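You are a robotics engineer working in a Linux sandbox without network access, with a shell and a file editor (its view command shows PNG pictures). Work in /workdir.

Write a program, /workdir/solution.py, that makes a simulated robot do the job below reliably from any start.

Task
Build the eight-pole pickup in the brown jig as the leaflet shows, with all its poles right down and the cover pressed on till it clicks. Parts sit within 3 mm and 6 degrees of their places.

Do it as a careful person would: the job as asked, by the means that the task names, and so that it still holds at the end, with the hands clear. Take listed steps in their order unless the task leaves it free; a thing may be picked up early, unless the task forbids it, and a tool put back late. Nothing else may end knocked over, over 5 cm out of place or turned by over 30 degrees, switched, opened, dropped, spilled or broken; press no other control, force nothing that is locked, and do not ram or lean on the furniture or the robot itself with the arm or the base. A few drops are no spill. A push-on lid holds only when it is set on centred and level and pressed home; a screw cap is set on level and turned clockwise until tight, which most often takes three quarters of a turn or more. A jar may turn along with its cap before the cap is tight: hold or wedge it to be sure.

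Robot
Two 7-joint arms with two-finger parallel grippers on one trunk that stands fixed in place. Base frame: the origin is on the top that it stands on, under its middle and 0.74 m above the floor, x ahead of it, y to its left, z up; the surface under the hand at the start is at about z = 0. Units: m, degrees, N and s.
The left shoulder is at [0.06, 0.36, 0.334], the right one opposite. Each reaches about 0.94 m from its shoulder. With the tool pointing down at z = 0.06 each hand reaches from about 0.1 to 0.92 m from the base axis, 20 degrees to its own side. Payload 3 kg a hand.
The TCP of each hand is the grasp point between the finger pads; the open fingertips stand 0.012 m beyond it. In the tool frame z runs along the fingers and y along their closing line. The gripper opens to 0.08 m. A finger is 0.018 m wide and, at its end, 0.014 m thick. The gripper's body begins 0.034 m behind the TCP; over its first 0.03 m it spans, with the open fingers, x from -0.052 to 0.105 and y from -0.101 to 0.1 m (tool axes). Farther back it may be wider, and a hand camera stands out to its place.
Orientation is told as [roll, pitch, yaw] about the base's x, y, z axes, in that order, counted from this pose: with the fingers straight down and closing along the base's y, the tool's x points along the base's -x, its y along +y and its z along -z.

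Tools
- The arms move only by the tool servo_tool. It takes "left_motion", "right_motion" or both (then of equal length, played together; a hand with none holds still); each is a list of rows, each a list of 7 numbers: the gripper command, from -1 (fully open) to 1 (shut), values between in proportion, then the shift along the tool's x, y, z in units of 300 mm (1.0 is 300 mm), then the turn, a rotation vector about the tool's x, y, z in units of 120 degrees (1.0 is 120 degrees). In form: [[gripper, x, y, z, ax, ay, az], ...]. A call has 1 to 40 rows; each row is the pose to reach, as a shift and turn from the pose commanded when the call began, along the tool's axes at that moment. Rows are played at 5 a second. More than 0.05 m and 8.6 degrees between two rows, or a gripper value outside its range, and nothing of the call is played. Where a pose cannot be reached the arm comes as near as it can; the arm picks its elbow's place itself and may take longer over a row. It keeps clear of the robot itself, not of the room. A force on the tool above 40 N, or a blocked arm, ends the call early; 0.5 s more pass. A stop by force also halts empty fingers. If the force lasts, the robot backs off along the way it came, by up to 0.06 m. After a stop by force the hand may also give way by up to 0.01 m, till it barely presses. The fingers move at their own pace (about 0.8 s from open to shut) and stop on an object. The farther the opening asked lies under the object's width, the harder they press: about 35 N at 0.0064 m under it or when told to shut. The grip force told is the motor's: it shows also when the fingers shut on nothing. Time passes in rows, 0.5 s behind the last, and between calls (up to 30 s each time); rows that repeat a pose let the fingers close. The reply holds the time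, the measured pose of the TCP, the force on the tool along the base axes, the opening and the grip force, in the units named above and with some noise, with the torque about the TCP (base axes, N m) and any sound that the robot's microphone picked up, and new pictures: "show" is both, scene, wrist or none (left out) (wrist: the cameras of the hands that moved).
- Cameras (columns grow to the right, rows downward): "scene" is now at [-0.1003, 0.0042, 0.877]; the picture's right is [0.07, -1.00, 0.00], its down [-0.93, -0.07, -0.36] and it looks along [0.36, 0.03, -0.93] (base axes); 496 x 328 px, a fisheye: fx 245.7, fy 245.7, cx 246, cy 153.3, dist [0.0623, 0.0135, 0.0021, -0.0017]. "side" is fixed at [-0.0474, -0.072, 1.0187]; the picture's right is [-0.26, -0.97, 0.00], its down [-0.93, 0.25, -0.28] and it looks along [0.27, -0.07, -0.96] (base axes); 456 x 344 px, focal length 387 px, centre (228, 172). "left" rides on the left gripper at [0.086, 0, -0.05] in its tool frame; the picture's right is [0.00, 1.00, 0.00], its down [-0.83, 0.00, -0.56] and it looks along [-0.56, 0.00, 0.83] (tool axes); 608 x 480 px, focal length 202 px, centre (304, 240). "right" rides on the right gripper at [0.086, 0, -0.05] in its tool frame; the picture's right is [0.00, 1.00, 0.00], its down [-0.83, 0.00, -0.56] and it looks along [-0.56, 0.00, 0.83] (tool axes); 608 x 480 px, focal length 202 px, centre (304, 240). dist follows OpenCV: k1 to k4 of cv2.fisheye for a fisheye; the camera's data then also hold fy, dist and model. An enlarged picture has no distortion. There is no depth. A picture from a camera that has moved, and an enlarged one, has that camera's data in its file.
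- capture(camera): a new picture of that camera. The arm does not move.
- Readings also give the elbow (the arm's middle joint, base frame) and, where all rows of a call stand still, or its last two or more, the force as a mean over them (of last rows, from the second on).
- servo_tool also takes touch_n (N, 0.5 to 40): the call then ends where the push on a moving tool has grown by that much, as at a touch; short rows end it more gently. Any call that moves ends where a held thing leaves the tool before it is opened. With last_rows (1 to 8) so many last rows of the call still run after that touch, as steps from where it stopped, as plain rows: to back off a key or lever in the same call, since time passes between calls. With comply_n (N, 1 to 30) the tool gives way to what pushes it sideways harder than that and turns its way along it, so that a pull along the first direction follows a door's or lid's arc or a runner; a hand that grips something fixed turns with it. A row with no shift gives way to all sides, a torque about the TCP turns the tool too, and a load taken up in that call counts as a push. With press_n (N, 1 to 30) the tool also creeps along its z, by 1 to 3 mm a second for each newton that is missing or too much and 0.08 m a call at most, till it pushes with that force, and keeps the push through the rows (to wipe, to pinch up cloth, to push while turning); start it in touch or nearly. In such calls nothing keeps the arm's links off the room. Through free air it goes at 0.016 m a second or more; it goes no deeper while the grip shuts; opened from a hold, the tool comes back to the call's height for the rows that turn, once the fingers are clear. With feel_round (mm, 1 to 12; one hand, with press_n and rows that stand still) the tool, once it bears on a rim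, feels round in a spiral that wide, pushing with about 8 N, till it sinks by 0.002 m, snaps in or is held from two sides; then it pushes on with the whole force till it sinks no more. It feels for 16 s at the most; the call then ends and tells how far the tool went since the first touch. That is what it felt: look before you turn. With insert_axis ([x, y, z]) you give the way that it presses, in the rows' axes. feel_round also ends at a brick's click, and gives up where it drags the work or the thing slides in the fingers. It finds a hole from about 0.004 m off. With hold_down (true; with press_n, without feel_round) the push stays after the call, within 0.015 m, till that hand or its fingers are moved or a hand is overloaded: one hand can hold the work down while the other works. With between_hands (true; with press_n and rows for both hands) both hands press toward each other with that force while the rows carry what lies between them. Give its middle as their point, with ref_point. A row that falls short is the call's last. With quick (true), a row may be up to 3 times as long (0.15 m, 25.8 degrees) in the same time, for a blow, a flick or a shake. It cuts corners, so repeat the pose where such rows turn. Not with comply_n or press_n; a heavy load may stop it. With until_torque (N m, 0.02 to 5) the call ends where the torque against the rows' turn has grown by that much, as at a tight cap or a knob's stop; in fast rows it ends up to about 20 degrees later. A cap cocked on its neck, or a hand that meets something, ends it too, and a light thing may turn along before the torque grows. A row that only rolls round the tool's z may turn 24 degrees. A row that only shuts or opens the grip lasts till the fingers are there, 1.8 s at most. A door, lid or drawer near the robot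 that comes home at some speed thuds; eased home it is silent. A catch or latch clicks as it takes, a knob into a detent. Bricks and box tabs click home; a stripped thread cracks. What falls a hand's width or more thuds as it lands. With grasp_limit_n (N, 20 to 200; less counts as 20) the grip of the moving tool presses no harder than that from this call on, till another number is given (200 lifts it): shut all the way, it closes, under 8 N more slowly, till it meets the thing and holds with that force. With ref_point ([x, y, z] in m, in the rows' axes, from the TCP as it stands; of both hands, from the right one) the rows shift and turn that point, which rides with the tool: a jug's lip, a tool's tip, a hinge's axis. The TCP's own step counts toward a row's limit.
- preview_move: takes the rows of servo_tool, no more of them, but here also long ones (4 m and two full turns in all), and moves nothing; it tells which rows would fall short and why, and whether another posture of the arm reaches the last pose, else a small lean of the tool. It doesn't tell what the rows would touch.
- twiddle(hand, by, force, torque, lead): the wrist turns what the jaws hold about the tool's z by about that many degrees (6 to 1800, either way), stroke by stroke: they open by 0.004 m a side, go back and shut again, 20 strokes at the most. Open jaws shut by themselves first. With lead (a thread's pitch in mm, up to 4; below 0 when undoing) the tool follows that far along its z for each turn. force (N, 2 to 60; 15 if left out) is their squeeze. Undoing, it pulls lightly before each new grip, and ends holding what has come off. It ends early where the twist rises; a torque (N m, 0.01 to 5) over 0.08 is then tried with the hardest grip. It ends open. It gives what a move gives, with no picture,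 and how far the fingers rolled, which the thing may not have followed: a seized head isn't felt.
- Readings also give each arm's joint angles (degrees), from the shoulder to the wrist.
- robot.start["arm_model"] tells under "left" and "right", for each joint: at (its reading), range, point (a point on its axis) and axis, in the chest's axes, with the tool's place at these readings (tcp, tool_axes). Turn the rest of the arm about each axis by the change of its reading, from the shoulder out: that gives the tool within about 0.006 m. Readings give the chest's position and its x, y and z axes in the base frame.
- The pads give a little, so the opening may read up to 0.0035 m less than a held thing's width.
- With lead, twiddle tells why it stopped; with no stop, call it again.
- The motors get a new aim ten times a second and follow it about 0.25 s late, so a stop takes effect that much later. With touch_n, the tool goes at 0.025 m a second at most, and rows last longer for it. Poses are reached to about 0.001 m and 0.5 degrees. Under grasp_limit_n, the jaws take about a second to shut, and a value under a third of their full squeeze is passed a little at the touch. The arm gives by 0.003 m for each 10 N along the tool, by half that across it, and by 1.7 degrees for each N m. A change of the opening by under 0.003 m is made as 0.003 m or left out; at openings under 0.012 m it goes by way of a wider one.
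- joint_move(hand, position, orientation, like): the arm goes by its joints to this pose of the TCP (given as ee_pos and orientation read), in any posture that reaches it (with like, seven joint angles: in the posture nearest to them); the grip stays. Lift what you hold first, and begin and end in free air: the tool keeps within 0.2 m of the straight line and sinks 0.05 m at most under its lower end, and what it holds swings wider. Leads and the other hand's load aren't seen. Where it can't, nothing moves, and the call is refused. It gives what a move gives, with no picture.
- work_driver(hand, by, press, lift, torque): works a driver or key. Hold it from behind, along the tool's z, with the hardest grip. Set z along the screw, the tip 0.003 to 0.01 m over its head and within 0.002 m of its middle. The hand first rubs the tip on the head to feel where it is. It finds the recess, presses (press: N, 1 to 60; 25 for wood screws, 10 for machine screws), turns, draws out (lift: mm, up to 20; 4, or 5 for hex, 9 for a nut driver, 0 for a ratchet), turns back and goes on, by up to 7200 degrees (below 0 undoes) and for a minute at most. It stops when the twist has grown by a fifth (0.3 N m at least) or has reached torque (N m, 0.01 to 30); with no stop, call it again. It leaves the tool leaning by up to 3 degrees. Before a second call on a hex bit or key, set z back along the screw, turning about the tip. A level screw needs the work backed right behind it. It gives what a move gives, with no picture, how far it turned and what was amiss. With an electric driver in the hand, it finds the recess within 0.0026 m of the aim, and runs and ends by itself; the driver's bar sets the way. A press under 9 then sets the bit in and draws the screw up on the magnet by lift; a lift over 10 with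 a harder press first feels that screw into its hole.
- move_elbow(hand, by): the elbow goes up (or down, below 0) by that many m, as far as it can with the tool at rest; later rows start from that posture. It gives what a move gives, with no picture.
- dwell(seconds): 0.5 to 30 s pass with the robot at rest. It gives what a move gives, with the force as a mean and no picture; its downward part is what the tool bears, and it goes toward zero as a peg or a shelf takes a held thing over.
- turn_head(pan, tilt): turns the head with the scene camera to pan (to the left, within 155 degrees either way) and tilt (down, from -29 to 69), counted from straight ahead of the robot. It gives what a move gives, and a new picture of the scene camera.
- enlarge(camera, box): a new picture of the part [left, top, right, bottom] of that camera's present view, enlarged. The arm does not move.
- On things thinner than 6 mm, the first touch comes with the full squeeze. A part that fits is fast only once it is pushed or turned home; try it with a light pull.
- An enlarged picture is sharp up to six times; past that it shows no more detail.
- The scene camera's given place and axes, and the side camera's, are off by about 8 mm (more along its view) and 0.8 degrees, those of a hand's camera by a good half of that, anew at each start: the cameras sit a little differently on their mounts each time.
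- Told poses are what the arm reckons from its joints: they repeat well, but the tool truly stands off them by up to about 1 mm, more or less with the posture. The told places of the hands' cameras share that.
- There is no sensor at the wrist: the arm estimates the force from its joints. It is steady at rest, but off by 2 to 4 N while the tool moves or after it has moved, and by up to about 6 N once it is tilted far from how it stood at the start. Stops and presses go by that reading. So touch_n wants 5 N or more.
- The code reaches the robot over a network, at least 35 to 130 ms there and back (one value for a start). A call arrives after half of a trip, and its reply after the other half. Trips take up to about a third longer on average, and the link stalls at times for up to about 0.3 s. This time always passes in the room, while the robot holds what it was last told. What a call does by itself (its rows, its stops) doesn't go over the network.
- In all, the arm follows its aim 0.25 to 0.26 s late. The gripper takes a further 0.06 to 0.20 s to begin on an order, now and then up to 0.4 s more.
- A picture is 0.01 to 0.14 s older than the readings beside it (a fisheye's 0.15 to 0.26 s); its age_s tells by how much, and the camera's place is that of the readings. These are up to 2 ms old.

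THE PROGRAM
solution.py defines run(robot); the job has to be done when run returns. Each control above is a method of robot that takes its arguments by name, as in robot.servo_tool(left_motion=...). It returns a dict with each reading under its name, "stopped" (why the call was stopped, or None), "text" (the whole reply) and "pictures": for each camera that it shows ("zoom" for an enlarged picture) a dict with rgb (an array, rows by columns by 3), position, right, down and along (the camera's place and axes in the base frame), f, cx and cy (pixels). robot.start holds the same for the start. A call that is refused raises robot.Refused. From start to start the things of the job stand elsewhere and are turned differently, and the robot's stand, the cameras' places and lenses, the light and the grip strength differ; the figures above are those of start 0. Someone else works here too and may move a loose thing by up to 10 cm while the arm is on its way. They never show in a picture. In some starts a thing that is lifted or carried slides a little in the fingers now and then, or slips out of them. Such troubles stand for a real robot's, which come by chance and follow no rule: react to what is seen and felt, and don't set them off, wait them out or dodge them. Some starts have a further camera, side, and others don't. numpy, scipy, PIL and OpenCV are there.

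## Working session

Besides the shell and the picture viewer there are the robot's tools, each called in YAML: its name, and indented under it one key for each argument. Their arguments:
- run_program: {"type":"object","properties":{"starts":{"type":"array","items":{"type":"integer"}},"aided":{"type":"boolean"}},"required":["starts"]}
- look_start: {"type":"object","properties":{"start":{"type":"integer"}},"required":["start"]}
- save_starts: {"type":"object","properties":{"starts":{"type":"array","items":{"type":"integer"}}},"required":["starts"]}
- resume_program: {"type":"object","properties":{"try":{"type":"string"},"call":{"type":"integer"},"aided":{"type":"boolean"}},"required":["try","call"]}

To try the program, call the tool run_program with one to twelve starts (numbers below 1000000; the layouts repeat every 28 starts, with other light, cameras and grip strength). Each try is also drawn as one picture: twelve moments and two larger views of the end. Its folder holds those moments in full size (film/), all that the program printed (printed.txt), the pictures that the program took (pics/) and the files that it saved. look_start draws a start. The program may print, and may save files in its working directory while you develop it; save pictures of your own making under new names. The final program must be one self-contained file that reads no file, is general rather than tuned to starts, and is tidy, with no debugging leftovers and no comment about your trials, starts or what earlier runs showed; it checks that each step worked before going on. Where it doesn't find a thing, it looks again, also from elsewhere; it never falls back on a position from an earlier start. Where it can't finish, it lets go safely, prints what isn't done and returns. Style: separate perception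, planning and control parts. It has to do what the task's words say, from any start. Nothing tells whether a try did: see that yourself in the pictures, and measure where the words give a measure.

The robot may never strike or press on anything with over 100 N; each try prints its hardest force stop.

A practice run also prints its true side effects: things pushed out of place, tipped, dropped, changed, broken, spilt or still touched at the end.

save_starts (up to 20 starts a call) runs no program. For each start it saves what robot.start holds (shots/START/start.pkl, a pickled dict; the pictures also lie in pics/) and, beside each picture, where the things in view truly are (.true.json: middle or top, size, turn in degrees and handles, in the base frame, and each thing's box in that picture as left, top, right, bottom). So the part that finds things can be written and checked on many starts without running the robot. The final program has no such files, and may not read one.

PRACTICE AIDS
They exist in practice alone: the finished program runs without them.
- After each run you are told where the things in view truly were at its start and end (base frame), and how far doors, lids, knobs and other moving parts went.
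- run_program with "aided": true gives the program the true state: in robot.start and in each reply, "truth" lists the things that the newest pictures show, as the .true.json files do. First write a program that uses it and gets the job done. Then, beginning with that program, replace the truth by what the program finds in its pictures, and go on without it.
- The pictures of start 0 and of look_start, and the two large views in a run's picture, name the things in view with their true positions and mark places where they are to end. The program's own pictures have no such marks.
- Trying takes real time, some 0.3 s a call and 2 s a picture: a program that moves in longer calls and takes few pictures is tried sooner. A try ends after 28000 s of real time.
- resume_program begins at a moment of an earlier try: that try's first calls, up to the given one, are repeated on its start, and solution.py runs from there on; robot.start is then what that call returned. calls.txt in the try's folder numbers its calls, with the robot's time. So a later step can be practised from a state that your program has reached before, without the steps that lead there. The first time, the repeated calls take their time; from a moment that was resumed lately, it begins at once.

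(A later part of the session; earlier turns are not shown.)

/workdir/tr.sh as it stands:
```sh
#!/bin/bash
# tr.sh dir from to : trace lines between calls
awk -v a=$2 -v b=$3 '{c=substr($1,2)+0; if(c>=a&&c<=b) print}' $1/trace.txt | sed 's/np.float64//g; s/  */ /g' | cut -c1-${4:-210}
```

run_program:
  starts: [0,4,1,6]

```text
start 0: the program ran to its end; ended at 280 s after 271 calls; force stops 0; side effects: none; picture: runs/013_start0/film.png
truly, at the start (base frame, m): brass baseplate middle [0.246, -0.26, 0.009], turned 130.0 degrees; flat ceramic magnet middle [0.143, -0.117, 0.003], turned -122.0 degrees; wound copper coil middle [0.225, -0.043, 0.006], turned 2.0 degrees; wound copper coil middle [0.111, -0.219, 0.006], turned 71.0 degrees; steel pole piece middle [0.341, -0.415, 0.012], turned -29.0 degrees; steel pole piece middle [0.435, -0.035, 0.012], turned -109.0 degrees; steel pole piece middle [0.454, -0.104, 0.012], turned 95.0 degrees; steel pole piece middle [0.281, -0.369, 0.012], turned 123.0 degrees; steel pole piece middle [0.346, -0.313, 0.012], turned 35.0 degrees; steel pole piece middle [0.389, -0.189, 0.012], turned -40.0 degrees; cream pickup cover middle [0.34, -0.066, 0.008], turned -6.0 degrees; boxed tuner set middle [0.3, -0.575, 0.017], turned -90.0 degrees; pickup leaflet middle [0.581, -0.15, 0.133], turned -90.0 degrees; carton leaflet middle [0.504, -0.72, 0.133], turned -90.0 degrees; boxed knob set middle [0.3, -0.7, 0.015], turned -90.0 degrees; boxed pickup middle [0.225, -0.46, 0.018], turned 0.0 degrees
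truly, at the end (base frame, m): brass baseplate middle [0.325, -0.196, 0.023], turned 90.0 degrees; flat ceramic magnet middle [0.324, -0.195, 0.019], turned -90.0 degrees; wound copper coil middle [0.314, -0.196, 0.028], turned 90.0 degrees; wound copper coil middle [0.337, -0.196, 0.028], turned 90.0 degrees; steel pole piece middle [0.341, -0.415, 0.012], turned -29.0 degrees; steel pole piece middle [0.435, -0.035, 0.012], turned -109.0 degrees; steel pole piece middle [0.454, -0.104, 0.012], turned 95.0 degrees; steel pole piece middle [0.281, -0.369, 0.012], turned 123.0 degrees; steel pole piece middle [0.313, -0.187, 0.028], turned -135.0 degrees; steel pole piece middle [0.313, -0.206, 0.028], turned 35.0 degrees; steel pole piece middle [0.313, -0.224, 0.028], turned -166.0 degrees; steel pole piece middle [0.313, -0.168, 0.028], turned -38.0 degrees; cream pickup cover middle [0.34, -0.066, 0.008], turned -6.0 degrees; boxed pickup middle [0.225, -0.46, 0.018], turned 0.0 degrees; boxed tuner set middle [0.3, -0.575, 0.017], turned -90.0 degrees; brown shipping carton left top flap middle [0.2, -0.6, 0.008], turned to 0.0 degrees (shut 90.0, open 0.0)
truly, parts that move: brown shipping carton left top flap turns from 90 (shut) to 0 (open) degrees: 0 at the start, 0 to 0 on the way, 0 at the end; brown shipping carton back top flap turns from 90 (shut) to 0 (open) degrees: 0 at the start, 0 to 0 on the way, 0 at the end; brown shipping carton left wall turns from 90 (shut) to 0 (open) degrees: 2 at the start, 2 to 2 on the way, 2 at the end; brown shipping carton left bottom flap turns from 90 (shut) to 0 (open) degrees: 0 at the start, 0 to 0 on the way, 0 at the end
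: None.
[240] Setback: the left arm was stopped on its way: None.
[240] Setback: the left arm was stopped on its way: None.
[240] Setback: the left arm was stopped on its way: None.
[240] Setback: the left arm was stopped on its way: None.
[240] Setback: the left arm was stopped on its way: None.
[240] Setback: the left arm was stopped on its way: None.
[240] Setback: the left arm was stopped on its way: None.
[240] Setback: the left arm was stopped on its way: None.
[240] Setback: the left arm was stopped on its way: None.
[240] Setback: the left arm was stopped on its way: None.
[240] Setback: the left arm was stopped on its way: None.
[240] Setback: the left arm was stopped on its way: None.
[240] Setback: the left arm was stopped on its way: None.
[240] Setback: the left arm was stopped on its way: None.
[240] Setback: the left arm was stopped on its way: None.
[240] Setback: the left arm was stopped on its way: None.
[240] Setback: the left arm was stopped on its way: None.
[240] Setback: the left arm was stopped on its way: None.
[240] Setback: the left arm was stopped on its way: None.
[240] Setback: the left arm was stopped on its way: None.
[240] Setback: the left arm was stopped on its way: None.
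[240] Setback: the left arm was stopped on its way: None.
[240] Setback: the left arm was stopped on its way: None.
[240] Setback: the left arm was stopped on its way: None.
[240] Setback: the left arm was stopped on its way: None.
[240] Setback: the left arm was stopped on its way: None.
[240] Setback: the left arm was stopped on its way: None.
[240] ^^^^^^
  File "solution.py", line 1994, in run
    job.finish()
    ~~~~~~~~~~^^
  File "solution.py", line 1986, in finish
    self.pilot.rise(arm)
    ~~~~~~~~~~~~~~~^^^^^
  File "solution.py", line 1683, in rise
    self.travel(arm, READY[arm.hand], self.reach[arm.hand].best(READY[arm.hand])[1])
    ~~~~~~~~~~~^^^^^^^^^^^^^^^^^^^^^^^^^^^^^^^^^^^^^^^^^^^^^^^^^^^^^^^^^^^^^^^^^^^^^
  File "solution.py", line 2006, in g
    r=f(*a,**k); after(r,*a,**k); return r
  File "solution.py", line 1699, in travel
    self.arrive(arm, all(arm.jump(reach.linkage.skeleton(joints)[1][0], joints) for joints in route))
    ~~~~~~~~~~~^^^^^^^^^^^^^^^^^^^^^^^^^^^^^^^^^^^^^^^^^^^^^^^^^^^^^^^^^^^^^^^^^^^^^^^^^^^^^^^^^^^^^^
  File "solution.py", line 1715, in arrive
    raise Lost(f"the {arm.hand} arm was stopped on its way: {arm.reply['stopped']}")
<run_path>.Lost: the left arm was stopped on its way: None

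real 401 calls 240

start 4: the program ran to its end; ended at 398 s after 330 calls; force stops 0; side effects: none; picture: runs/013_start4/film.png
truly, at the start (base frame, m): brass baseplate middle [0.242, -0.058, 0.009], turned 90.0 degrees; flat ceramic magnet middle [0.107, -0.237, 0.003], turned 37.0 degrees; wound copper coil middle [0.082, -0.135, 0.006], turned 75.0 degrees; wound copper coil middle [0.447, -0.131, 0.006], turned -87.0 degrees; steel pole piece middle [0.164, -0.098, 0.012], turned 34.0 degrees; steel pole piece middle [0.403, -0.36, 0.012], turned 23.0 degrees; steel pole piece middle [0.307, -0.34, 0.012], turned 38.0 degrees; steel pole piece middle [0.379, -0.225, 0.012], turned 154.0 degrees; steel pole piece middle [0.245, -0.273, 0.012], turned 132.0 degrees; steel pole piece middle [0.216, -0.161, 0.012], turned 177.0 degrees; steel pole piece middle [0.244, -0.211, 0.012], turned 175.0 degrees; steel pole piece middle [0.366, -0.288, 0.012], turned -95.0 degrees; cream pickup cover middle [0.357, -0.063, 0.008], turned 115.0 degrees; pickup leaflet middle [0.585, -0.16, 0.133], turned -90.0 degrees; boxed pickup middle [0.225, -0.46, 0.018], turned 0.0 degrees; boxed tuner set middle [0.3, -0.575, 0.017], turned -90.0 degrees
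truly, at the end (base frame, m): brass baseplate middle [0.324, -0.196, 0.023], turned 90.0 degrees; flat ceramic magnet middle [0.325, -0.196, 0.019], turned 90.0 degrees; wound copper coil middle [0.313, -0.196, 0.028], turned 90.0 degrees; wound copper coil middle [0.336, -0.197, 0.028], turned -91.0 degrees; steel pole piece middle [0.336, -0.225, 0.028], turned 56.0 degrees; steel pole piece middle [0.336, -0.206, 0.028], turned 23.0 degrees; steel pole piece middle [0.336, -0.187, 0.028], turned 38.0 degrees; steel pole piece middle [0.313, -0.167, 0.028], turned 156.0 degrees; steel pole piece middle [0.313, -0.224, 0.028], turned 132.0 degrees; steel pole piece middle [0.314, -0.205, 0.028], turned -168.0 degrees; steel pole piece middle [0.314, -0.187, 0.028], turned 173.0 degrees; steel pole piece middle [0.337, -0.168, 0.028], turned -96.0 degrees; cream pickup cover middle [0.324, -0.196, 0.029], turned 89.0 degrees; pickup leaflet middle [0.585, -0.16, 0.133], turned -90.0 degrees; carton leaflet middle [0.504, -0.72, 0.133], turned -90.0 degrees; boxed bridge middle [0.3, -0.82, 0.014], turned -90.0 degrees
truly, parts that move: brown shipping carton back top flap turns from 90 (shut) to 0 (open) degrees: 0 at the start, 0 to 0 on the way, 0 at the end; brown shipping carton left wall turns from 90 (shut) to 0 (open) degrees: 2 at the start, 2 to 2 on the way, 2 at the end; brown shipping carton left top flap turns from 90 (shut) to 0 (open) degrees: 0 at the start, 0 to 0 on the way, 0 at the end
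[330] The pickup is built.
real 542 calls 330

start 1: the program ran to its end; ended at 3204 s after 1780 calls; force stops 0; side effects: none; picture: runs/013_start1/film.png
truly, at the start (base frame, m): brass baseplate middle [0.159, -0.109, 0.009], turned -99.0 degrees; flat ceramic magnet middle [0.278, -0.283, 0.003], turned -4.0 degrees; wound copper coil middle [0.208, -0.312, 0.006], turned 83.0 degrees; wound copper coil middle [0.452, -0.091, 0.006], turned -78.0 degrees; steel pole piece middle [0.446, -0.021, 0.012], turned -106.0 degrees; steel pole piece middle [0.408, -0.404, 0.012], turned 10.0 degrees; steel pole piece middle [0.372, -0.166, 0.012], turned -8.0 degrees; steel pole piece middle [0.298, -0.382, 0.012], turned -10.0 degrees; steel pole piece middle [0.381, -0.195, 0.012], turned -68.0 degrees; steel pole piece middle [0.373, -0.234, 0.012], turned 77.0 degrees; cream pickup cover middle [0.329, -0.071, 0.008], turned -120.0 degrees; pickup leaflet middle [0.59, -0.14, 0.133], turned -91.0 degrees; carton leaflet middle [0.504, -0.72, 0.133], turned -90.0 degrees; boxed tuner set middle [0.3, -0.575, 0.017], turned -90.0 degrees; boxed pickup middle [0.225, -0.46, 0.018], turned 0.0 degrees; boxed knob set middle [0.3, -0.7, 0.015], turned -90.0 degrees
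truly, at the end (base frame, m): brass baseplate middle [0.326, -0.195, 0.023], turned -90.0 degrees; flat ceramic magnet middle [0.326, -0.195, 0.019], turned 90.0 degrees; wound copper coil middle [0.314, -0.195, 0.028], turned 90.0 degrees; wound copper coil middle [0.338, -0.194, 0.028], turned -90.0 degrees; steel pole piece middle [0.157, -0.274, 0.012], turned 66.0 degrees; steel pole piece middle [0.446, -0.021, 0.012], turned -106.0 degrees; steel pole piece middle [0.408, -0.404, 0.012], turned 10.0 degrees; steel pole piece middle [0.298, -0.382, 0.012], turned -10.0 degrees; steel pole piece middle [0.389, -0.209, 0.005], turned -165.0 degrees; steel pole piece middle [0.382, -0.244, 0.012], turned 86.0 degrees; steel pole piece middle [0.212, -0.083, 0.005], turned 86.0 degrees; cream pickup cover middle [0.329, -0.071, 0.008], turned -120.0 degrees; pickup leaflet middle [0.59, -0.14, 0.133], turned -91.0 degrees; carton leaflet middle [0.504, -0.72, 0.133], turned -90.0 degrees; boxed bridge middle [0.3, -0.82, 0.014], turned -90.0 degrees; brown shipping carton back top flap middle [0.204, -0.78, 0.011], turned to 0.0 degrees (shut 90.0, open 0.0)
truly, parts that move: brown shipping carton left top flap turns from 90 (shut) to 0 (open) degrees: 0 at the start, 0 to 0 on the way, 0 at the end; brown shipping carton back top flap turns from 90 (shut) to 0 (open) degrees: 0 at the start, 0 to 0 on the way, 0 at the end; brown shipping carton left wall turns from 90 (shut) to 0 (open) degrees: 2 at the start, 2 to 2 on the way, 2 at the end
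[208] Setback: the pole does not sit right.
[301] Setback: the pole does not go in.
[357] Setback: the pole does not go in.
[413] Setback: the pole does not go in.
[465] Setback: the left arm was stopped on its way: None.
[560] Setback: the pole does not go in.
[610] Setback: the pole does not go in.
[664] Setback: the pole does not go in.
[715] Setback: the pole does not go in.
[772] Setback: the pole does not go in.
[825] Setback: the pole does not go in.
[879] Setback: the pole does not go in.
[882] Setback: the pole is not where it was.
[977] Setback: the pole does not go in.
[1035] Setback: the pole does not go in.
[1091] Setback: the pole does not go in.
[1125] Setback: the pole does not show in the fingers.
[1184] Setback: the pole does not go in.
[1242] Setback: the pole does not go in.
[1299] Setback: the pole does not go in.
[1356] Setback: the pole does not go in.
[1413] Setback: the pole does not go in.
[1446] Setback: the pole does not show in the fingers.
[1504] Setback: the pole does not go in.
[1560] Setback: the pole does not go in.
[1611] Setback: the pole does not go in.
[1665] Setback: the pole does not go in.
[1698] Setback: the pole does not show in the fingers.
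[1731] Setback: the pole does not show in the fingers.
[1777] Setback: the pole does not show in the fingers.
[1779] Not put in: pole, pole, pole, pole, pole, pole, pole, pole, cover
real 4308 calls 1779

start 6: the program ran to its end; ended at 416 s after 350 calls; force stops 0; side effects: none; picture: runs/013_start6/film.png
truly, at the start (base frame, m): brass baseplate middle [0.159, -0.086, 0.009], turned -174.0 degrees; flat ceramic magnet middle [0.17, -0.178, 0.003], turned -62.0 degrees; wound copper coil middle [0.274, -0.325, 0.006], turned -19.0 degrees; wound copper coil middle [0.449, -0.083, 0.006], turned -109.0 degrees; steel pole piece middle [0.39, -0.348, 0.012], turned 167.0 degrees; steel pole piece middle [0.458, -0.359, 0.012], turned -32.0 degrees; steel pole piece middle [0.375, -0.169, 0.012], turned 34.0 degrees; steel pole piece middle [0.367, -0.3, 0.012], turned 96.0 degrees; cream pickup cover middle [0.353, -0.075, 0.008], turned -4.0 degrees; pickup leaflet middle [0.593, -0.162, 0.133], turned -90.0 degrees; carton leaflet middle [0.504, -0.72, 0.133], turned -90.0 degrees; boxed tuner set middle [0.3, -0.575, 0.017], turned -90.0 degrees; hardware leaflet middle [0.614, 0.38, 0.133], turned -90.0 degrees; teal guitar body middle [0.346, 0.221, 0.035], turned -90.0 degrees; boxed pickup middle [0.225, -0.46, 0.018], turned 0.0 degrees; boxed knob set middle [0.3, -0.7, 0.015], turned -90.0 degrees
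truly, at the end (base frame, m): brass baseplate middle [0.325, -0.196, 0.023], turned 90.0 degrees; flat ceramic magnet middle [0.325, -0.196, 0.019], turned -91.0 degrees; wound copper coil middle [0.313, -0.196, 0.028], turned -90.0 degrees; wound copper coil middle [0.336, -0.196, 0.028], turned 90.0 degrees; steel pole piece middle [0.313, -0.225, 0.028], turned 146.0 degrees; steel pole piece middle [0.337, -0.226, 0.028], turned 149.0 degrees; steel pole piece middle [0.336, -0.168, 0.028], turned 104.0 degrees; steel pole piece middle [0.336, -0.206, 0.028], turned -67.0 degrees; steel pole piece middle [0.337, -0.187, 0.028], turned 68.0 degrees; steel pole piece middle [0.313, -0.168, 0.028], turned 22.0 degrees; steel pole piece middle [0.314, -0.206, 0.028], turned 96.0 degrees; steel pole piece middle [0.314, -0.187, 0.028], turned 70.0 degrees; cream pickup cover middle [0.325, -0.196, 0.029], turned -91.0 degrees; pickup leaflet middle [0.593, -0.162, 0.133], turned -90.0 degrees; carton leaflet middle [0.504, -0.72, 0.133], turned -90.0 degrees; boxed bridge middle [0.3, -0.82, 0.014], turned -90.0 degrees
truly, parts that move: brown shipping carton left top flap turns from 90 (shut) to 0 (open) degrees: 0 at the start, 0 to 0 on the way, 0 at the end; brown shipping carton front top flap turns from 90 (shut) to 0 (open) degrees: 0 at the start, 0 to 0 on the way, 0 at the end; brown shipping carton left wall turns from 90 (shut) to 0 (open) degrees: 2 at the start, 2 to 2 on the way, 2 at the end; brown shipping carton left bottom flap turns from 90 (shut) to 0 (open) degrees: 0 at the start, 0 to 0 on the way, 0 at the end
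[350] The pickup is built.
real 596 calls 350
```

```bash
cd /workdir; ./tr.sh runs/013_start0 232 240 | head -24; echo; ./tr.sh runs/013_start1 160 208 | head -70; head -40 runs/013_start0/calls.txt | tail -3; grep -n -i refus runs/013_start0/calls.txt | head -3 | cut -c1-400
```

```text
[233] l follow t=265 [ 319.1 -226.8 66.1 -20. -12.1] err [-0.15 0.02 0.28] F [-2.8 -0.9 0.1] w 0.0 
[233] arrived q [ 70. 36. -4. 112. -16. 25. 62.] planned [ 78. 38. -11. 112. -6. 23. 55.] clear [83.]
[234] l follow t=267 [ 318.9 -227.3 54. -20. -12.1] err [-0.35 -0.48 2.18] F [-2. 0.2 1.5] w 0.0 {'touch_n': 6.0} NO stopped in row 5 (left hand): the force on the tool changed by as much as was asked; the comm
[235] l follow t=270 [ 319.3 -227.5 54. -20. -12.1] err [ 0.4 -0.2 0. ] F [-1.8 -1.3 5.3] w 0.0 {'press_n': 6.0} 
[236] l follow t=271 [ 319.2 -227. 58.6 -20. -12.1] err [-0.1 0.5 -3.82] F [-2.5 -1.3 -2.7] w 0.0 
[237] sighting jig sup 0.65 n 363 moved [-0.26 0.36 0.29 0. -0. 0.09] f 326
[238] sighting coil sup 0.46 n 140 moved [-0.37 0.46 0.21 0. 0. 0.15] f 1046
[238] seated_fit pole sup 0.58 n 56 moved [-0.3 -0.02 -0.21 0.07 -0.16 -0. ] f 1046
[238] SITS pole True (0.5757287672247661, (0.6163104602551657), array([-0.3 , -0.02, -0.21, 0.07, -0.16, -0. ])) rel [-0.37 -0.49 -0. ]
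[238] MOVE pole ('left', 'pole', 'seat', 0.4, '[ 281. -369. 27. -30. -0.]', (20.5), '[ 337. -168. 43. -15. 0.]')
[240] l follow t=278 [ 280.9 -369. 61. -29.8 -0.1] err [-0.05 0.31 0.29] F [-0.8 0.4 -0.7] w 19.8 
[240] l jump t=278 [ 281. -369. 151. -30. -0.] False q [ 41. 78. 61. 63. -65. 71. 66.] dq 14 w 19.8 
[240] !! Setback: the left arm was stopped on its way: None.
[240] l jump t=278 [ 281. -369. 151. -30. -0.] False q [ 41. 78. 61. 63. -65. 71. 66.] dq 14 w 19.8 
[240] !! Setback: the left arm was stopped on its way: None.
[240] l jump t=278 [ 281. -369. 151. -30. -0.] False q [ 41. 78. 61. 63. -65. 71. 66.] dq 14 w 19.8 
[240] !! Setback: the left arm was stopped on its way: None.
[240] l jump t=278 [ 281. -369. 151. -30. -0.] False q [ 41. 78. 61. 63. -65. 71. 66.] dq 14 w 19.8 
[240] !! Setback: the left arm was stopped on its way: None.
[240] l jump t=278 [ 281. -369. 151. -30. -0.] False q [ 41. 78. 61. 63. -65. 71. 66.] dq 14 w 19.8 
[240] !! Setback: the left arm was stopped on its way: None.
[240] l jump t=278 [ 281. -369. 151. -30. -0.] False q [ 41. 78. 61. 63. -65. 71. 66.] dq 14 w 19.8 
[240] !! Setback: the left arm was stopped on its way: None.
[240] l jump t=278 [ 281. -369. 151. -30. -0.] False q [ 41. 78. 61. 63. -65. 71. 66.] dq 14 w 19.8 

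[160] sighting jig sup 0.57 n 369 moved [ 0.48 -0.03 0.56 -0. 0. -0. ] f 423
[161] seated_fit coil sup 0.62 n 221 moved [ 0.41 0.52 -0.21 0.07 -0.53 0.15] f 649
[161] SITS coil True (0.6248474734867235, (0.5145619389404367), array([ 0.41, 0.52, -0.21, 0.07, -0.53, 0.15])) rel [ 0.02 0.51 -0. ]
[161] MOVE pole ('left', 'pole', 'seat', 0.2, '[ 372. -167. 27. -15. 0.]', (20.5), '[ 312. -223. 43. -16. -0.]')
[163] l follow t=215 [ 371.5 -166.9 53.8 -15.1 0.1] err [-0.1 -0.04 -0.7 ] F [-0.4 -0.5 0.5] w 20.2 
[163] arrived q [ 54. 36. 5. 112. -6. 32. 48.] planned [ 61. 39. -2. 111. 2. 30. 43.] clear [136.]
[164] sighting pole sup 0.57 n 77 moved [ 0.97 0.64 0.1 -0. -0. -0. ] f 1212
[165] sighting jig sup 0.42 n 436 moved [ 0.97 0.77 0.42 0. -0. -0.04] f 313
[166] sighting pole sup 0.59 n 47 moved [ 0.44 0.41 0.08 0. -0. -0. ] f 1211
[167] l follow t=218 [ 373.3 -166.2 39.3 -15.2 0.1] err [ 0.51 0.32 -0.2 ] F [-0.8 -0.8 -0.1] w 20.2 
[168] l follow t=220 [ 373.2 -166.3 27. -15.2 0.1] err [0.41 0.22 0. ] F [ 0. -1. 1.1] w 20.0 {'touch_n': 8.0} 
[169] l follow t=222 [ 373.2 -166.4 27.2 -15.2 0.1] err [0.31 0.06 0.2 ] F [-0.1 -1.4 1. ] w 8.4 
[170] fit pole sup 0.45 n 28 moved [-0.43 -0. 0.68 0. -0.05 0. ] f 1197
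[171] l follow t=224 [ 372.9 -166.3 70.4 -15.2 0.1] err [0.01 0.16 0.19] F [-0.1 -0.9 -0.2] w 8.4 
[173] l follow t=225 [ 311.8 -224. 70.4 -15.5 0.2] err [-0.28 -0.63 0.2 ] F [ 0.5 -0.6 0. ] w 8.4 
[173] arrived q [ 60. 37. 6. 107. -6. 36. 55.] planned [ 66. 38. 0. 107. -0. 35. 51.] clear [101.]
[174] sighting jig sup 0.51 n 358 moved [ 0.21 0.38 1.27 0. -0. -0.03] f 414
[175] sighting coil sup 0.50 n 200 moved [-0.29 -0.54 -0.16 -0. 0. 1.3 ] f 800
[175] fit pole sup 0.52 n 51 moved [-0.8 -0.04 0.38 -0.05 0.43 -0. ] f 800
[176] l follow t=227 [ 313.8 -222.8 64. -14.5 0.2] err [0.52 0.16 0.3 ] F [ 0.6 -0.9 0. ] w 8.4 
[177] l follow t=228 [ 313.7 -222.8 64.3 -14.5 0.2] err [0.42 0.16 0.6 ] F [ 0.1 -0.4 -1.2] w 8.4 
[178] l follow t=230 [ 313.8 -222.8 63.8 -14.5 0.2] err [0.52 0.16 0.1 ] F [-0.3 -0.7 -0.1] w 8.4 
[179] l follow t=231 [ 313.9 -223. 63.9 -14.5 0.2] err [ 0.62 -0.04 0.2 ] F [ 0.2 -1. -0.4] w 8.4 
[180] l follow t=232 [ 313.2 -223. 63.6 -14.5 0.2] err [-0.08 -0.04 -0.1 ] F [ 0.1 -1.4 -0.9] w 8.4 
[181] l follow t=234 [ 313.3 -222.9 47. -14.5 0.2] err [0.02 0.06 0.1 ] F [ 0.5 -1.4 -1.4] w 8.4 {'touch_n': 6.0} 
[181] ENTER pole True lift 3.5 off [0.02 0.06 3.6 ]
[182] l follow t=236 [ 313.4 -222.8 47. -14.5 0.2] err [0.11 0.15 0.09] F [ 0.5 -1.4 -1.2] w 16.4 
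[183] l follow t=237 [ 313.3 -222.8 54.7 -14.5 0.2] err [0.01 0.15 0.18] F [ 0.7 -1.2 -1.1] w 16.4 
[184] sighting jig sup 0.55 n 341 moved [ 0.27 1.1 1.17 0. -0. 0.04] f 359
[185] sighting coil sup 0.43 n 120 moved [-0.55 -1.76 -0.04 -0. -0. -0.31] f 1013
[185] seated_fit pole sup 0.34 n 54 moved [-0.5 0.08 -0.91 0.06 -0.52 0. ] f 1013
[185] SITS pole False (0.3365001366738987, (1.7018640139756698), array([-0.5 , 0.08, -0.91, 0.06, -0.52, 0. ])) rel [ 0.21 0.46 -0.91]
[187] l follow t=240 [ 315.4 -223.8 64.1 0.4 0.1] err [-0.02 -0.17 -0.1 ] F [-0.5 -1.5 0. ] w 0.0 
[187] arrived q [ 63. 38. 3. 106. -3. 36. 69.] planned [ 66. 39. 1. 106. -1. 35. 67.] clear [86.]
[188] l follow t=242 [ 315.7 -224. 53. 0.4 0.1] err [ 0.28 -0.37 2.8 ] F [ 0.1 -0.9 0.5] w 0.0 {'touch_n': 6.0} NO stopped in row 5 (left hand): the force on the tool changed by as much as was asked; the comman
[189] l follow t=245 [ 315.9 -224.5 52.9 0.4 0.1] err [ 0.2 -0.5 -0.1] F [0.2 0.6 5.7] w 0.0 {'press_n': 6.0} 
[190] l follow t=246 [ 316. -224.1 52.9 0.4 0.1] err [ 0.1 0.4 -1.75] F [-0.1 -0.5 3.2] w 0.0 
[191] sighting jig sup 0.59 n 349 moved [ 0.16 0.97 0.9 -0. 0. -0.04] f 366
[192] sighting coil sup 0.39 n 122 moved [ 0.34 1.36 -0.03 -0. 0. 0.42] f 1086
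[192] seated_fit pole sup 0.00 n 0 moved [0. 0. 0. 0. 0. 0.] f 1086
[192] SITS pole False (0.0, (3.547522946691649e-07), array([0., 0., 0., 0., 0., 0.])) rel [0. 0. 0.]
[194] l follow t=254 [ 314.2 -222.8 61.6 -179.4 0. ] err [-0.15 0.29 -2.6 ] F [ 0.2 -1.8 -0.2] w 0.0 
[194] arrived q [ 32. 46. 36. 105. -39. 43. -89.] planned [ 67. 39. -0. 107. 0. 35. -113.] clear [129.]
[195] l follow t=256 [ 313.9 -223. 52.8 -179.4 -0.2] err [-0.45 0.09 2.6 ] F [ 1. -1.8 0.5] w 0.0 {'touch_n': 6.0} NO stopped in row 4 (left hand): the force on the tool changed by as much as was asked; the com
[196] l follow t=260 [ 314.3 -223.5 52.7 -179.3 -0.1] err [ 0.4 -0.5 -0.1] F [-1.8 0.8 6.6] w 0.0 {'press_n': 6.0} 
[197] l follow t=261 [ 314.3 -223.5 52.8 -179.3 -0.2] err [ 0. 0. -1.85] F [-1.3 0. 2.7] w 0.0 
[198] sighting jig sup 0.52 n 330 moved [ 0.75 1.04 -0.04 -0. -0. 0.03] f 311
[199] seated_fit pole sup 0.00 n 0 moved [0. 0. 0. 0. 0. 0.] f 1090
[199] SITS pole False (0.0, (3.4907399764839534e-07), array([0., 0., 0., 0., 0., 0.])) rel [0. 0. 0.]
[201] l follow t=264 [ 312.8 -221.4 61.4 -179.3 0.1] err [-0.58 0.95 -2.8 ] F [-0.8 -0.8 -0.3] w 0.0 
[201] arrived q [ 32. 45. 36. 105. -39. 43. -89.] planned [ 67. 39. -0. 107. 0. 34. -113.] clear [129.]
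[202] l follow t=265 [ 313.3 -222.2 52.7 -179.4 -0.1] err [-0.08 0.15 2.5 ] F [-0.7 -1. 0.8] w 0.0 {'touch_n': 6.0} NO stopped in row 4 (left hand): the force on the tool changed by as much as was asked; the co
[203] l follow t=269 [ 312.9 -222.6 52.5 -179.4 -0.1] err [-0.4 -0.4 -0.2] F [-0.4 -1.1 4.6] w 0.0 {'press_n': 6.0} 
[204] l follow t=270 [ 312.9 -222.5 52.6 -179.4 -0.1] err [ 0. 0.1 -2.09] F [-0.1 -1.3 1.9] w 0.0 
[205] sighting jig sup 0.51 n 340 moved [ 0.13 -0.03 -0.07 -0. -0. -0.07] f 309
[206] sighting coil sup 0.39 n 73 moved [-1.72 -1.62 0.49 -0. 0. -1.93] f 1080
[206] seated_fit pole sup 0.00 n 0 moved [0. 0. 0. 0. 0. 0.] f 1080
[206] SITS pole False (0.0, (3.7946068794454877e-07), array([0., 0., 0., 0., 0., 0.])) rel [0. 0. 0.]
[207] l follow t=273 [ 313.2 -221.9 51.8 -179.4 -0.1] err [ 0.3 0.6 -0.8] F [-0.2 -1.2 -0.3] w 20.0 
[208] l follow t=274 [ 313.1 -222.1 54. -179.3 -0.1] err [ 0.2 0.4 -0.65] F [-0.2 -1.1 -0.4] w 20.0 
[208] !! Setback: the pole does not sit right.
38 28.0 s enlarge
39 30.4 s joint_move
40 30.5 s capture
```

```bash
cd /workdir; python show.py runs/013_start1 161 175 185 192 174 170; ./tr.sh runs/013_start1 140 161 | grep -v follow
```

```text
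[141] sighting coil sup 0.56 n 314 moved [ 5.42 2.99 0.42 -0. 0. 3.1 ] f 449
[141] MOVE coil ('left', 'coil', 'seat', 1.2, '[417. -65. 20. -55. -10.]', (33.5), '[ 338. -186. 42. -90. -10.]')
[143] arrived q [ 37. 28. 10. 131. -17. 12. 8.] planned [ 48. 33. 2. 130. -1. 7. -5.] clear [119.]
[144] sighting coil sup 0.61 n 296 moved [-0.05 -0.33 0.53 0. 0. -0.17] f 721
[148] fit coil sup 0.63 n 189 moved [-0.52 -0.06 0.77 0.05 -0.14 -0.01] f 712
[151] arrived q [ 37. 36. 24. 118. -22. 21. -14.] planned [ 57. 35. 5. 118. 5. 18. -33.] clear [128.]
[152] sighting jig sup 0.63 n 351 moved [ 0.27 0.4 0.47 -0. 0. 0.03] f 455
[153] sighting baseplate sup 0.51 n 101 moved [-1.2 -0.27 0.02 0. 0. -0.68] f 552
[153] fit coil sup 0.69 n 189 moved [ 0.06 -0.06 -0.04 -0.08 -0.03 -0.07] f 552
[157] ENTER coil True lift 5.0 off [ 0.54 -0.5 5.21]
[160] sighting jig sup 0.57 n 369 moved [ 0.48 -0.03 0.56 -0. 0. -0. ] f 423
[161] seated_fit coil sup 0.62 n 221 moved [ 0.41 0.52 -0.21 0.07 -0.53 0.15] f 649
[161] SITS coil True (0.6248474734867235, (0.5145619389404367), array([ 0.41, 0.52, -0.21, 0.07, -0.53, 0.15])) rel [ 0.02 0.51 -0. ]
[161] MOVE pole ('left', 'pole', 'seat', 0.2, '[ 372. -167. 27. -15. 0.]', (20.5), '[ 312. -223. 43. -16. -0.]')
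```

View /workdir/v/a.png

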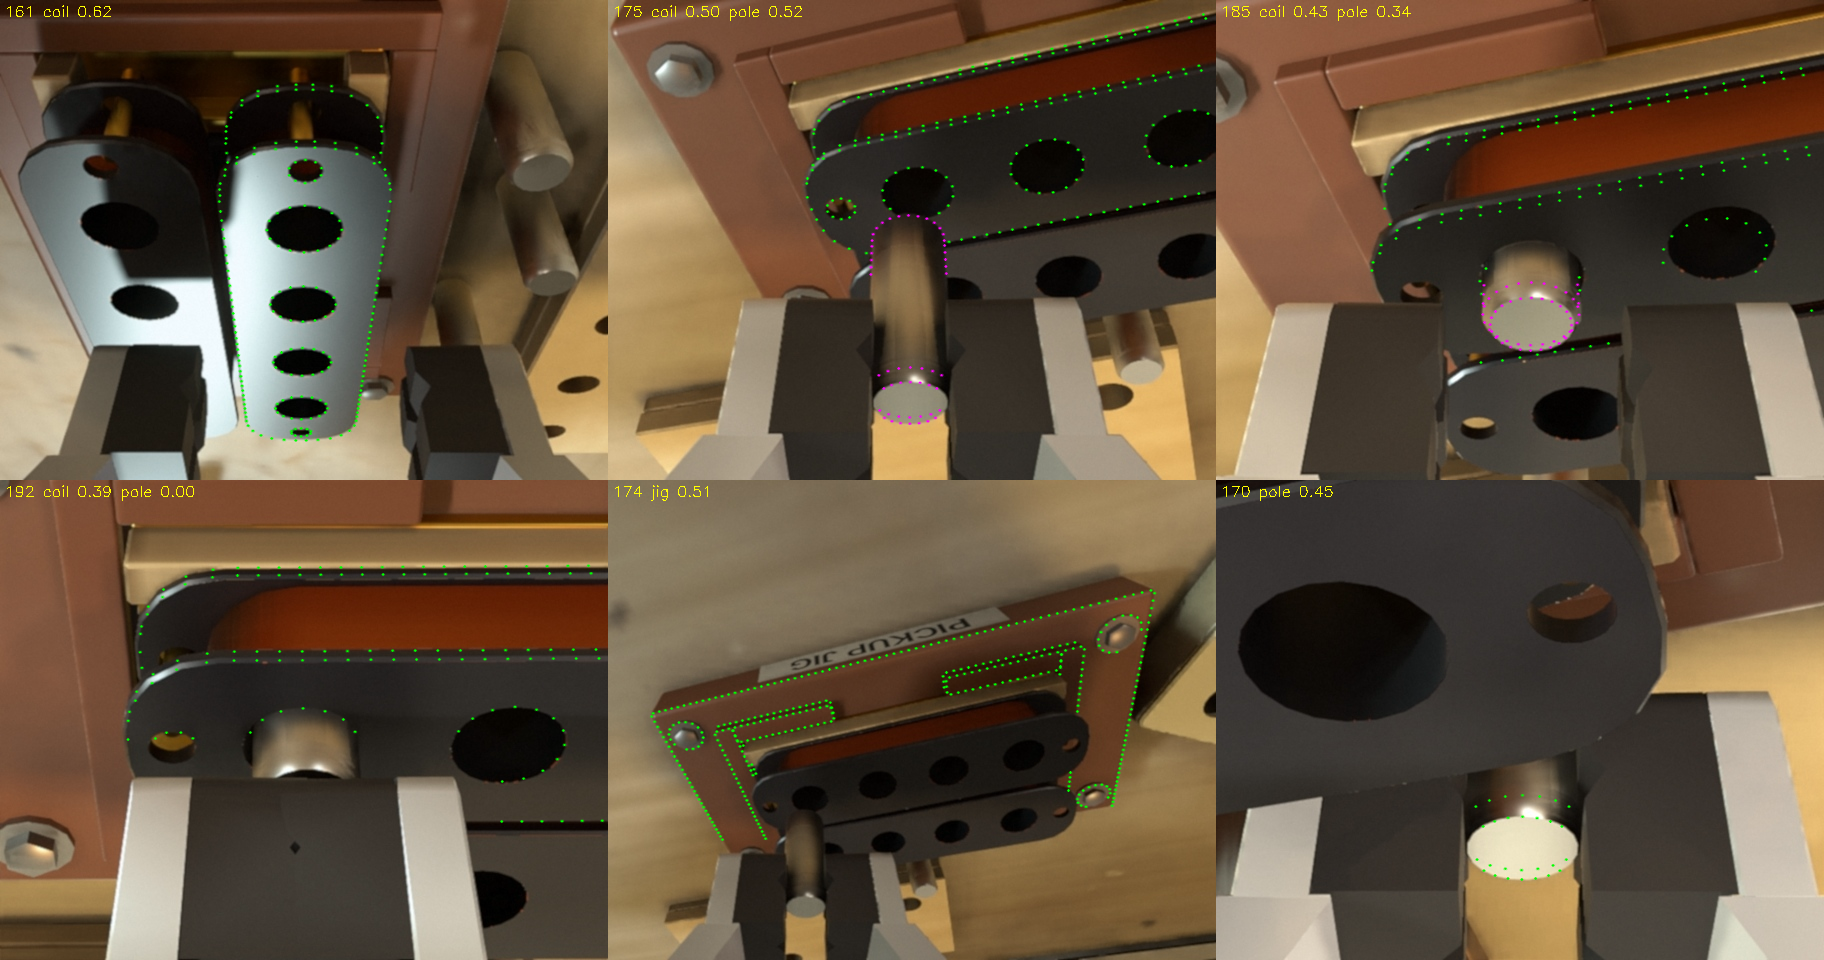

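```bash
cd /workdir; grep -h -E "  fit " runs/013_start{0,4,6}/trace.txt | sed 's/  */ /g' | awk 'NR%2==0' | cut -c1-100 | tr '\n' ';' | sed 's/ f [0-9]*;/\n/g; s/moved //g; s/fit //g' | paste - - | cut -c1-200; grep -h -E "SITS|ENTER" runs/013_start{0,4,6}/trace.txt | sed 's/np.float64//g; s/array.*rel//; s/  */ /g; s/\([0-9]\.[0-9][0-9]\)[0-9]*/\1/g' | paste - - | cut -c1-200
```

```text
[59] baseplate sup 0.70 n 349 [-0.09 0.01 0.14 -0.12 -0.12 -0.01]	[86] magnet sup 0.75 n 64 [ 0.93 -0.07 -0.82 -0.02 -0.62 0. ]
[119] coil sup 0.70 n 187 [ 0.04 0.01 -0.05 -0.04 -0.06 -0.04]	[141] coil sup 0.78 n 187 [ 0.15 -0.04 -0.07 -0.11 -0.06 -0.03]
[166] pole sup 0.67 n 47 [-0.09 -0. 0.13 -0.02 -0.25 0. ]	[184] pole sup 0.64 n 47 [ 0.14 0.01 -0.15 0.07 0.23 0. ]
[204] pole sup 0.59 n 49 [ 0.02 0.02 -0.12 0. 0.39 0. ]	[223] pole sup 0.62 n 47 [-0.05 -0.01 -0.05 -0.01 0.33 0. ]
[58] baseplate sup 0.62 n 343 [ 0.01 -0.01 -0. -0.03 0.08 -0.03]	[77] magnet sup 0.74 n 59 [-0.18 0.1 0.2 0.05 0.62 -0.03]
[95] coil sup 0.50 n 216 [-0.08 -0. 0.07 0.01 0.17 -0.01]	[122] coil sup 0.51 n 191 [ 0.16 -0.08 -0.11 -0.08 0.06 0.1 ]
[145] pole sup 0.36 n 47 [ 0. 0. -0.13 0.02 0.45 -0. ]	[164] pole sup 0.39 n 47 [-0.15 -0.02 -0.03 0. 0.59 -0. ]
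[184] pole sup 0.42 n 49 [-0.33 0.05 0.08 0.04 0.58 0. ]	[204] pole sup 0.50 n 51 [-0.24 0.07 0.06 -0.15 0.42 -0. ]
[226] pole sup 0.58 n 49 [ 0.22 -0.03 -0.23 -0. 0.32 -0. ]	[244] pole sup 0.57 n 49 [ 0.04 0.04 -0.13 -0.06 0.24 -0. ]
[270] pole sup 0.63 n 43 [ 0.37 -0.02 -0.55 0.03 0.45 0. ]	[289] pole sup 0.66 n 45 [-0.09 0.01 0.06 -0.01 0.13 -0. ]
[313] cover sup 0.65 n 273 [-0.04 -0.05 0. -0.08 0.05 -0.06]	[59] baseplate sup 0.66 n 343 [ 0.04 -0.08 -0.09 -0.02 -0.01 -0.01]
[81] magnet sup 0.76 n 67 [ 0.68 0.11 -0.19 -0.01 0.23 0.21]	[114] coil sup 0.59 n 199 [ 0.05 -0.03 -0.04 -0.01 -0.05 0.03]
[146] coil sup 0.60 n 200 [ 0.14 -0.02 -0.1 0.03 -0.02 -0.01]	[166] pole sup 0.37 n 51 [-0.6 0.03 0.24 0. 0.49 0. ]
[185] pole sup 0.49 n 49 [ 0.01 -0.01 -0.05 -0.02 0.21 0. ]	[210] pole sup 0.46 n 49 [-0.07 -0.02 -0.05 -0.01 0.34 -0. ]
[237] pole sup 0.49 n 47 [ 0.15 -0. -0.3 -0.13 0.4 -0. ]	[256] pole sup 0.57 n 51 [ 0.15 -0.01 -0.16 0.01 0.24 -0. ]
[274] pole sup 0.42 n 44 [ 0.15 -0. -0.25 -0.07 0.38 -0. ]	[294] pole sup 0.57 n 59 [ 0.37 0.03 -0.12 0.01 -2.35 0. ]
[316] pole sup 0.66 n 57 [-0.22 0.09 -0.12 0.01 0.21 0. ]	[337] cover sup 0.70 n 272 [ 0.12 -0.01 -0.08 0.01 -0.05 0. ]
[70] ENTER baseplate True lift 0.0 off [-0.46 0.91 -0.09]	[74] SITS baseplate True (0.76, (0.63), [0.24 0.59 0. ]
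[96] ENTER magnet True lift 3.5 off [-0.64 -0.52 2.9 ]	[100] SITS magnet False (0.67, (0.27), [ 0.17 0.26 -0.17]
[107] SITS magnet True (0.60, (1.04), [-0.96 -0.42 0. ]	[125] ENTER coil True lift 0.0 off [ 0.59 -0.58 -0.2 ]
[129] SITS coil True (0.69, (0.80), [0.62 0.51 0. ]	[149] ENTER coil True lift 5.5 off [ 0.74 -0.22 5. ]
[153] SITS coil True (0.68, (0.30), [-0.21 0.23 0. ]	[168] ENTER pole True lift 3.5 off [ 0.65 -0.02 3.5 ]
[172] SITS pole True (0.63, (0.36), [0.02 0.36 0. ]	[188] ENTER pole True lift 3.0 off [0.28 0.61 2.9 ]
[192] SITS pole True (0.61, (0.41), [-0.21 0.36 0. ]	[207] ENTER pole True lift 3.5 off [-0.31 0.15 3.69]
[211] SITS pole True (0.58, (0.45), [ 0.46 0.02 -0. ]	[227] ENTER pole True lift 4.0 off [0.3 0.42 3.69]
[231] SITS pole False (0.24, (0.21), [-0.11 0.17 0.08]	[238] SITS pole True (0.57, (0.61), [-0.37 -0.49 -0. ]
[61] ENTER baseplate True lift 0.0 off [ 0. -0.23 -0. ]	[65] SITS baseplate True (0.71, (0.36), [-0.36 0.09 -0. ]
[79] ENTER magnet True lift 3.5 off [ 0.17 -0.49 2.47]	[83] SITS magnet True (0.56, (0.45), [0.22 0.4 0. ]
[98] ENTER coil True lift 0.0 off [ 0.37 -0.71 0. ]	[102] SITS coil True (0.54, (0.78), [-0.16 0.76 0. ]
[128] ENTER coil True lift 6.0 off [-0.21 0.42 5.21]	[132] SITS coil True (0.37, (0.26), [-0.03 -0.26 -0. ]
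[148] ENTER pole True lift 3.0 off [-0.06 0.11 3.1 ]	[152] SITS pole True (0.49, (0.69), [-0.63 -0.3 -0. ]
[168] ENTER pole True lift 10.0 off [ 0.14 -0.17 10. ]	[172] SITS pole True (0.52, (0.20), [ 0.07 -0.19 0. ]
[188] ENTER pole True lift 10.0 off [0.12 0.03 9.8 ]	[192] SITS pole True (0.56, (0.68), [-0.68 -0.12 0. ]
[209] ENTER pole True lift 10.0 off [-0.3 -0.22 10.3 ]	[213] SITS pole True (0.52, (0.18), [ 0.17 0.06 -0. ]
[228] ENTER pole True lift 3.5 off [0.44 0.04 3.59]	[232] SITS pole True (0.43, (0.31), [-0.13 0.28 -0. ]
[247] ENTER pole True lift 10.0 off [-0.37 0.02 10.3 ]	[251] SITS pole True (0.43, (0.38), [ 0.39 -0.01 0. ]
[273] ENTER pole True lift 5.0 off [ 0.14 -0.13 4.6 ]	[277] SITS pole True (0.60, (0.29), [0.25 0.15 0. ]
[297] ENTER pole True lift 9.0 off [ 0.3 -0.4 9.01]	[301] SITS pole True (0.59, (0.53), [-0.07 0.53 -0. ]
[318] ENTER cover True lift 0.0 off [0.53 0.34 0.89]	[324] SITS cover True (0.64, (1.65), [-1.65 0.17 -0. ]
[65] ENTER baseplate True lift 0.0 off [-0.01 -0.21 -0.2 ]	[69] SITS baseplate True (0.77, (0.53), [-0.24 0.48 -0. ]
[91] ENTER magnet True lift 3.0 off [ 0.14 -0.86 2.45]	[95] SITS magnet False (0.79, (0.53), [ 1.99 0.46 -1.55]
[102] SITS magnet True (0.74, (0.45), [-0.22 -0.4 0. ]	[117] ENTER coil True lift 0.0 off [ 0.61 -0.37 -0.2 ]
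[121] SITS coil True (0.66, (0.67), [ 0.27 0.62 -0. ]	[149] ENTER coil True lift 5.5 off [ 0. -0.57 4.9 ]
[153] SITS coil True (0.58, (0.44), [-0.01 -0.45 0. ]	[169] ENTER pole True lift 3.5 off [ 0.46 -0.08 3.5 ]
[173] SITS pole True (0.49, (0.14), [-0.12 -0.09 0. ]	[187] ENTER pole True lift 10.0 off [0.2 0.25 9.5 ]
[191] SITS pole False (0.23, (6.09), [ 0.17 -0.1 -5.1 ]	[198] SITS pole True (0.52, (0.41), [-0.41 0.07 -0. ]
[214] ENTER pole True lift 10.0 off [-0.05 -0.37 10.31]	[218] SITS pole False (0.16, (0.08), [-0.07 0.07 -0.04]
[225] SITS pole True (0.52, (0.83), [-0.28 -0.79 -0. ]	[240] ENTER pole True lift 9.5 off [ 0.04 -0.08 9.51]
[244] SITS pole True (0.59, (0.99), [ 0.46 -0.89 0. ]	[258] ENTER pole True lift 3.5 off [-0.17 -0.18 3.19]
[262] SITS pole True (0.54, (0.34), [ 0.27 -0.23 0. ]	[277] ENTER pole True lift 7.5 off [-0.67 0.21 7.49]
[281] SITS pole True (0.57, (0.62), [0.57 0.26 0. ]	[297] ENTER pole True lift 2.5 off [ 0.03 -0.31 2.6 ]
[301] SITS pole True (0.45, (1.15), [-1.02 -0.54 -0. ]	[318] ENTER pole True lift 10.0 off [ 0.38 -0.29 10.49]
[322] SITS pole True (0.49, (0.30), [-0.02 0.3 0. ]	[341] ENTER cover True lift 0.0 off [0.3 0.58 1.29]
[348] SITS cover True (0.65, (1.08), [-1.02 0.35 -0. ]	
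```

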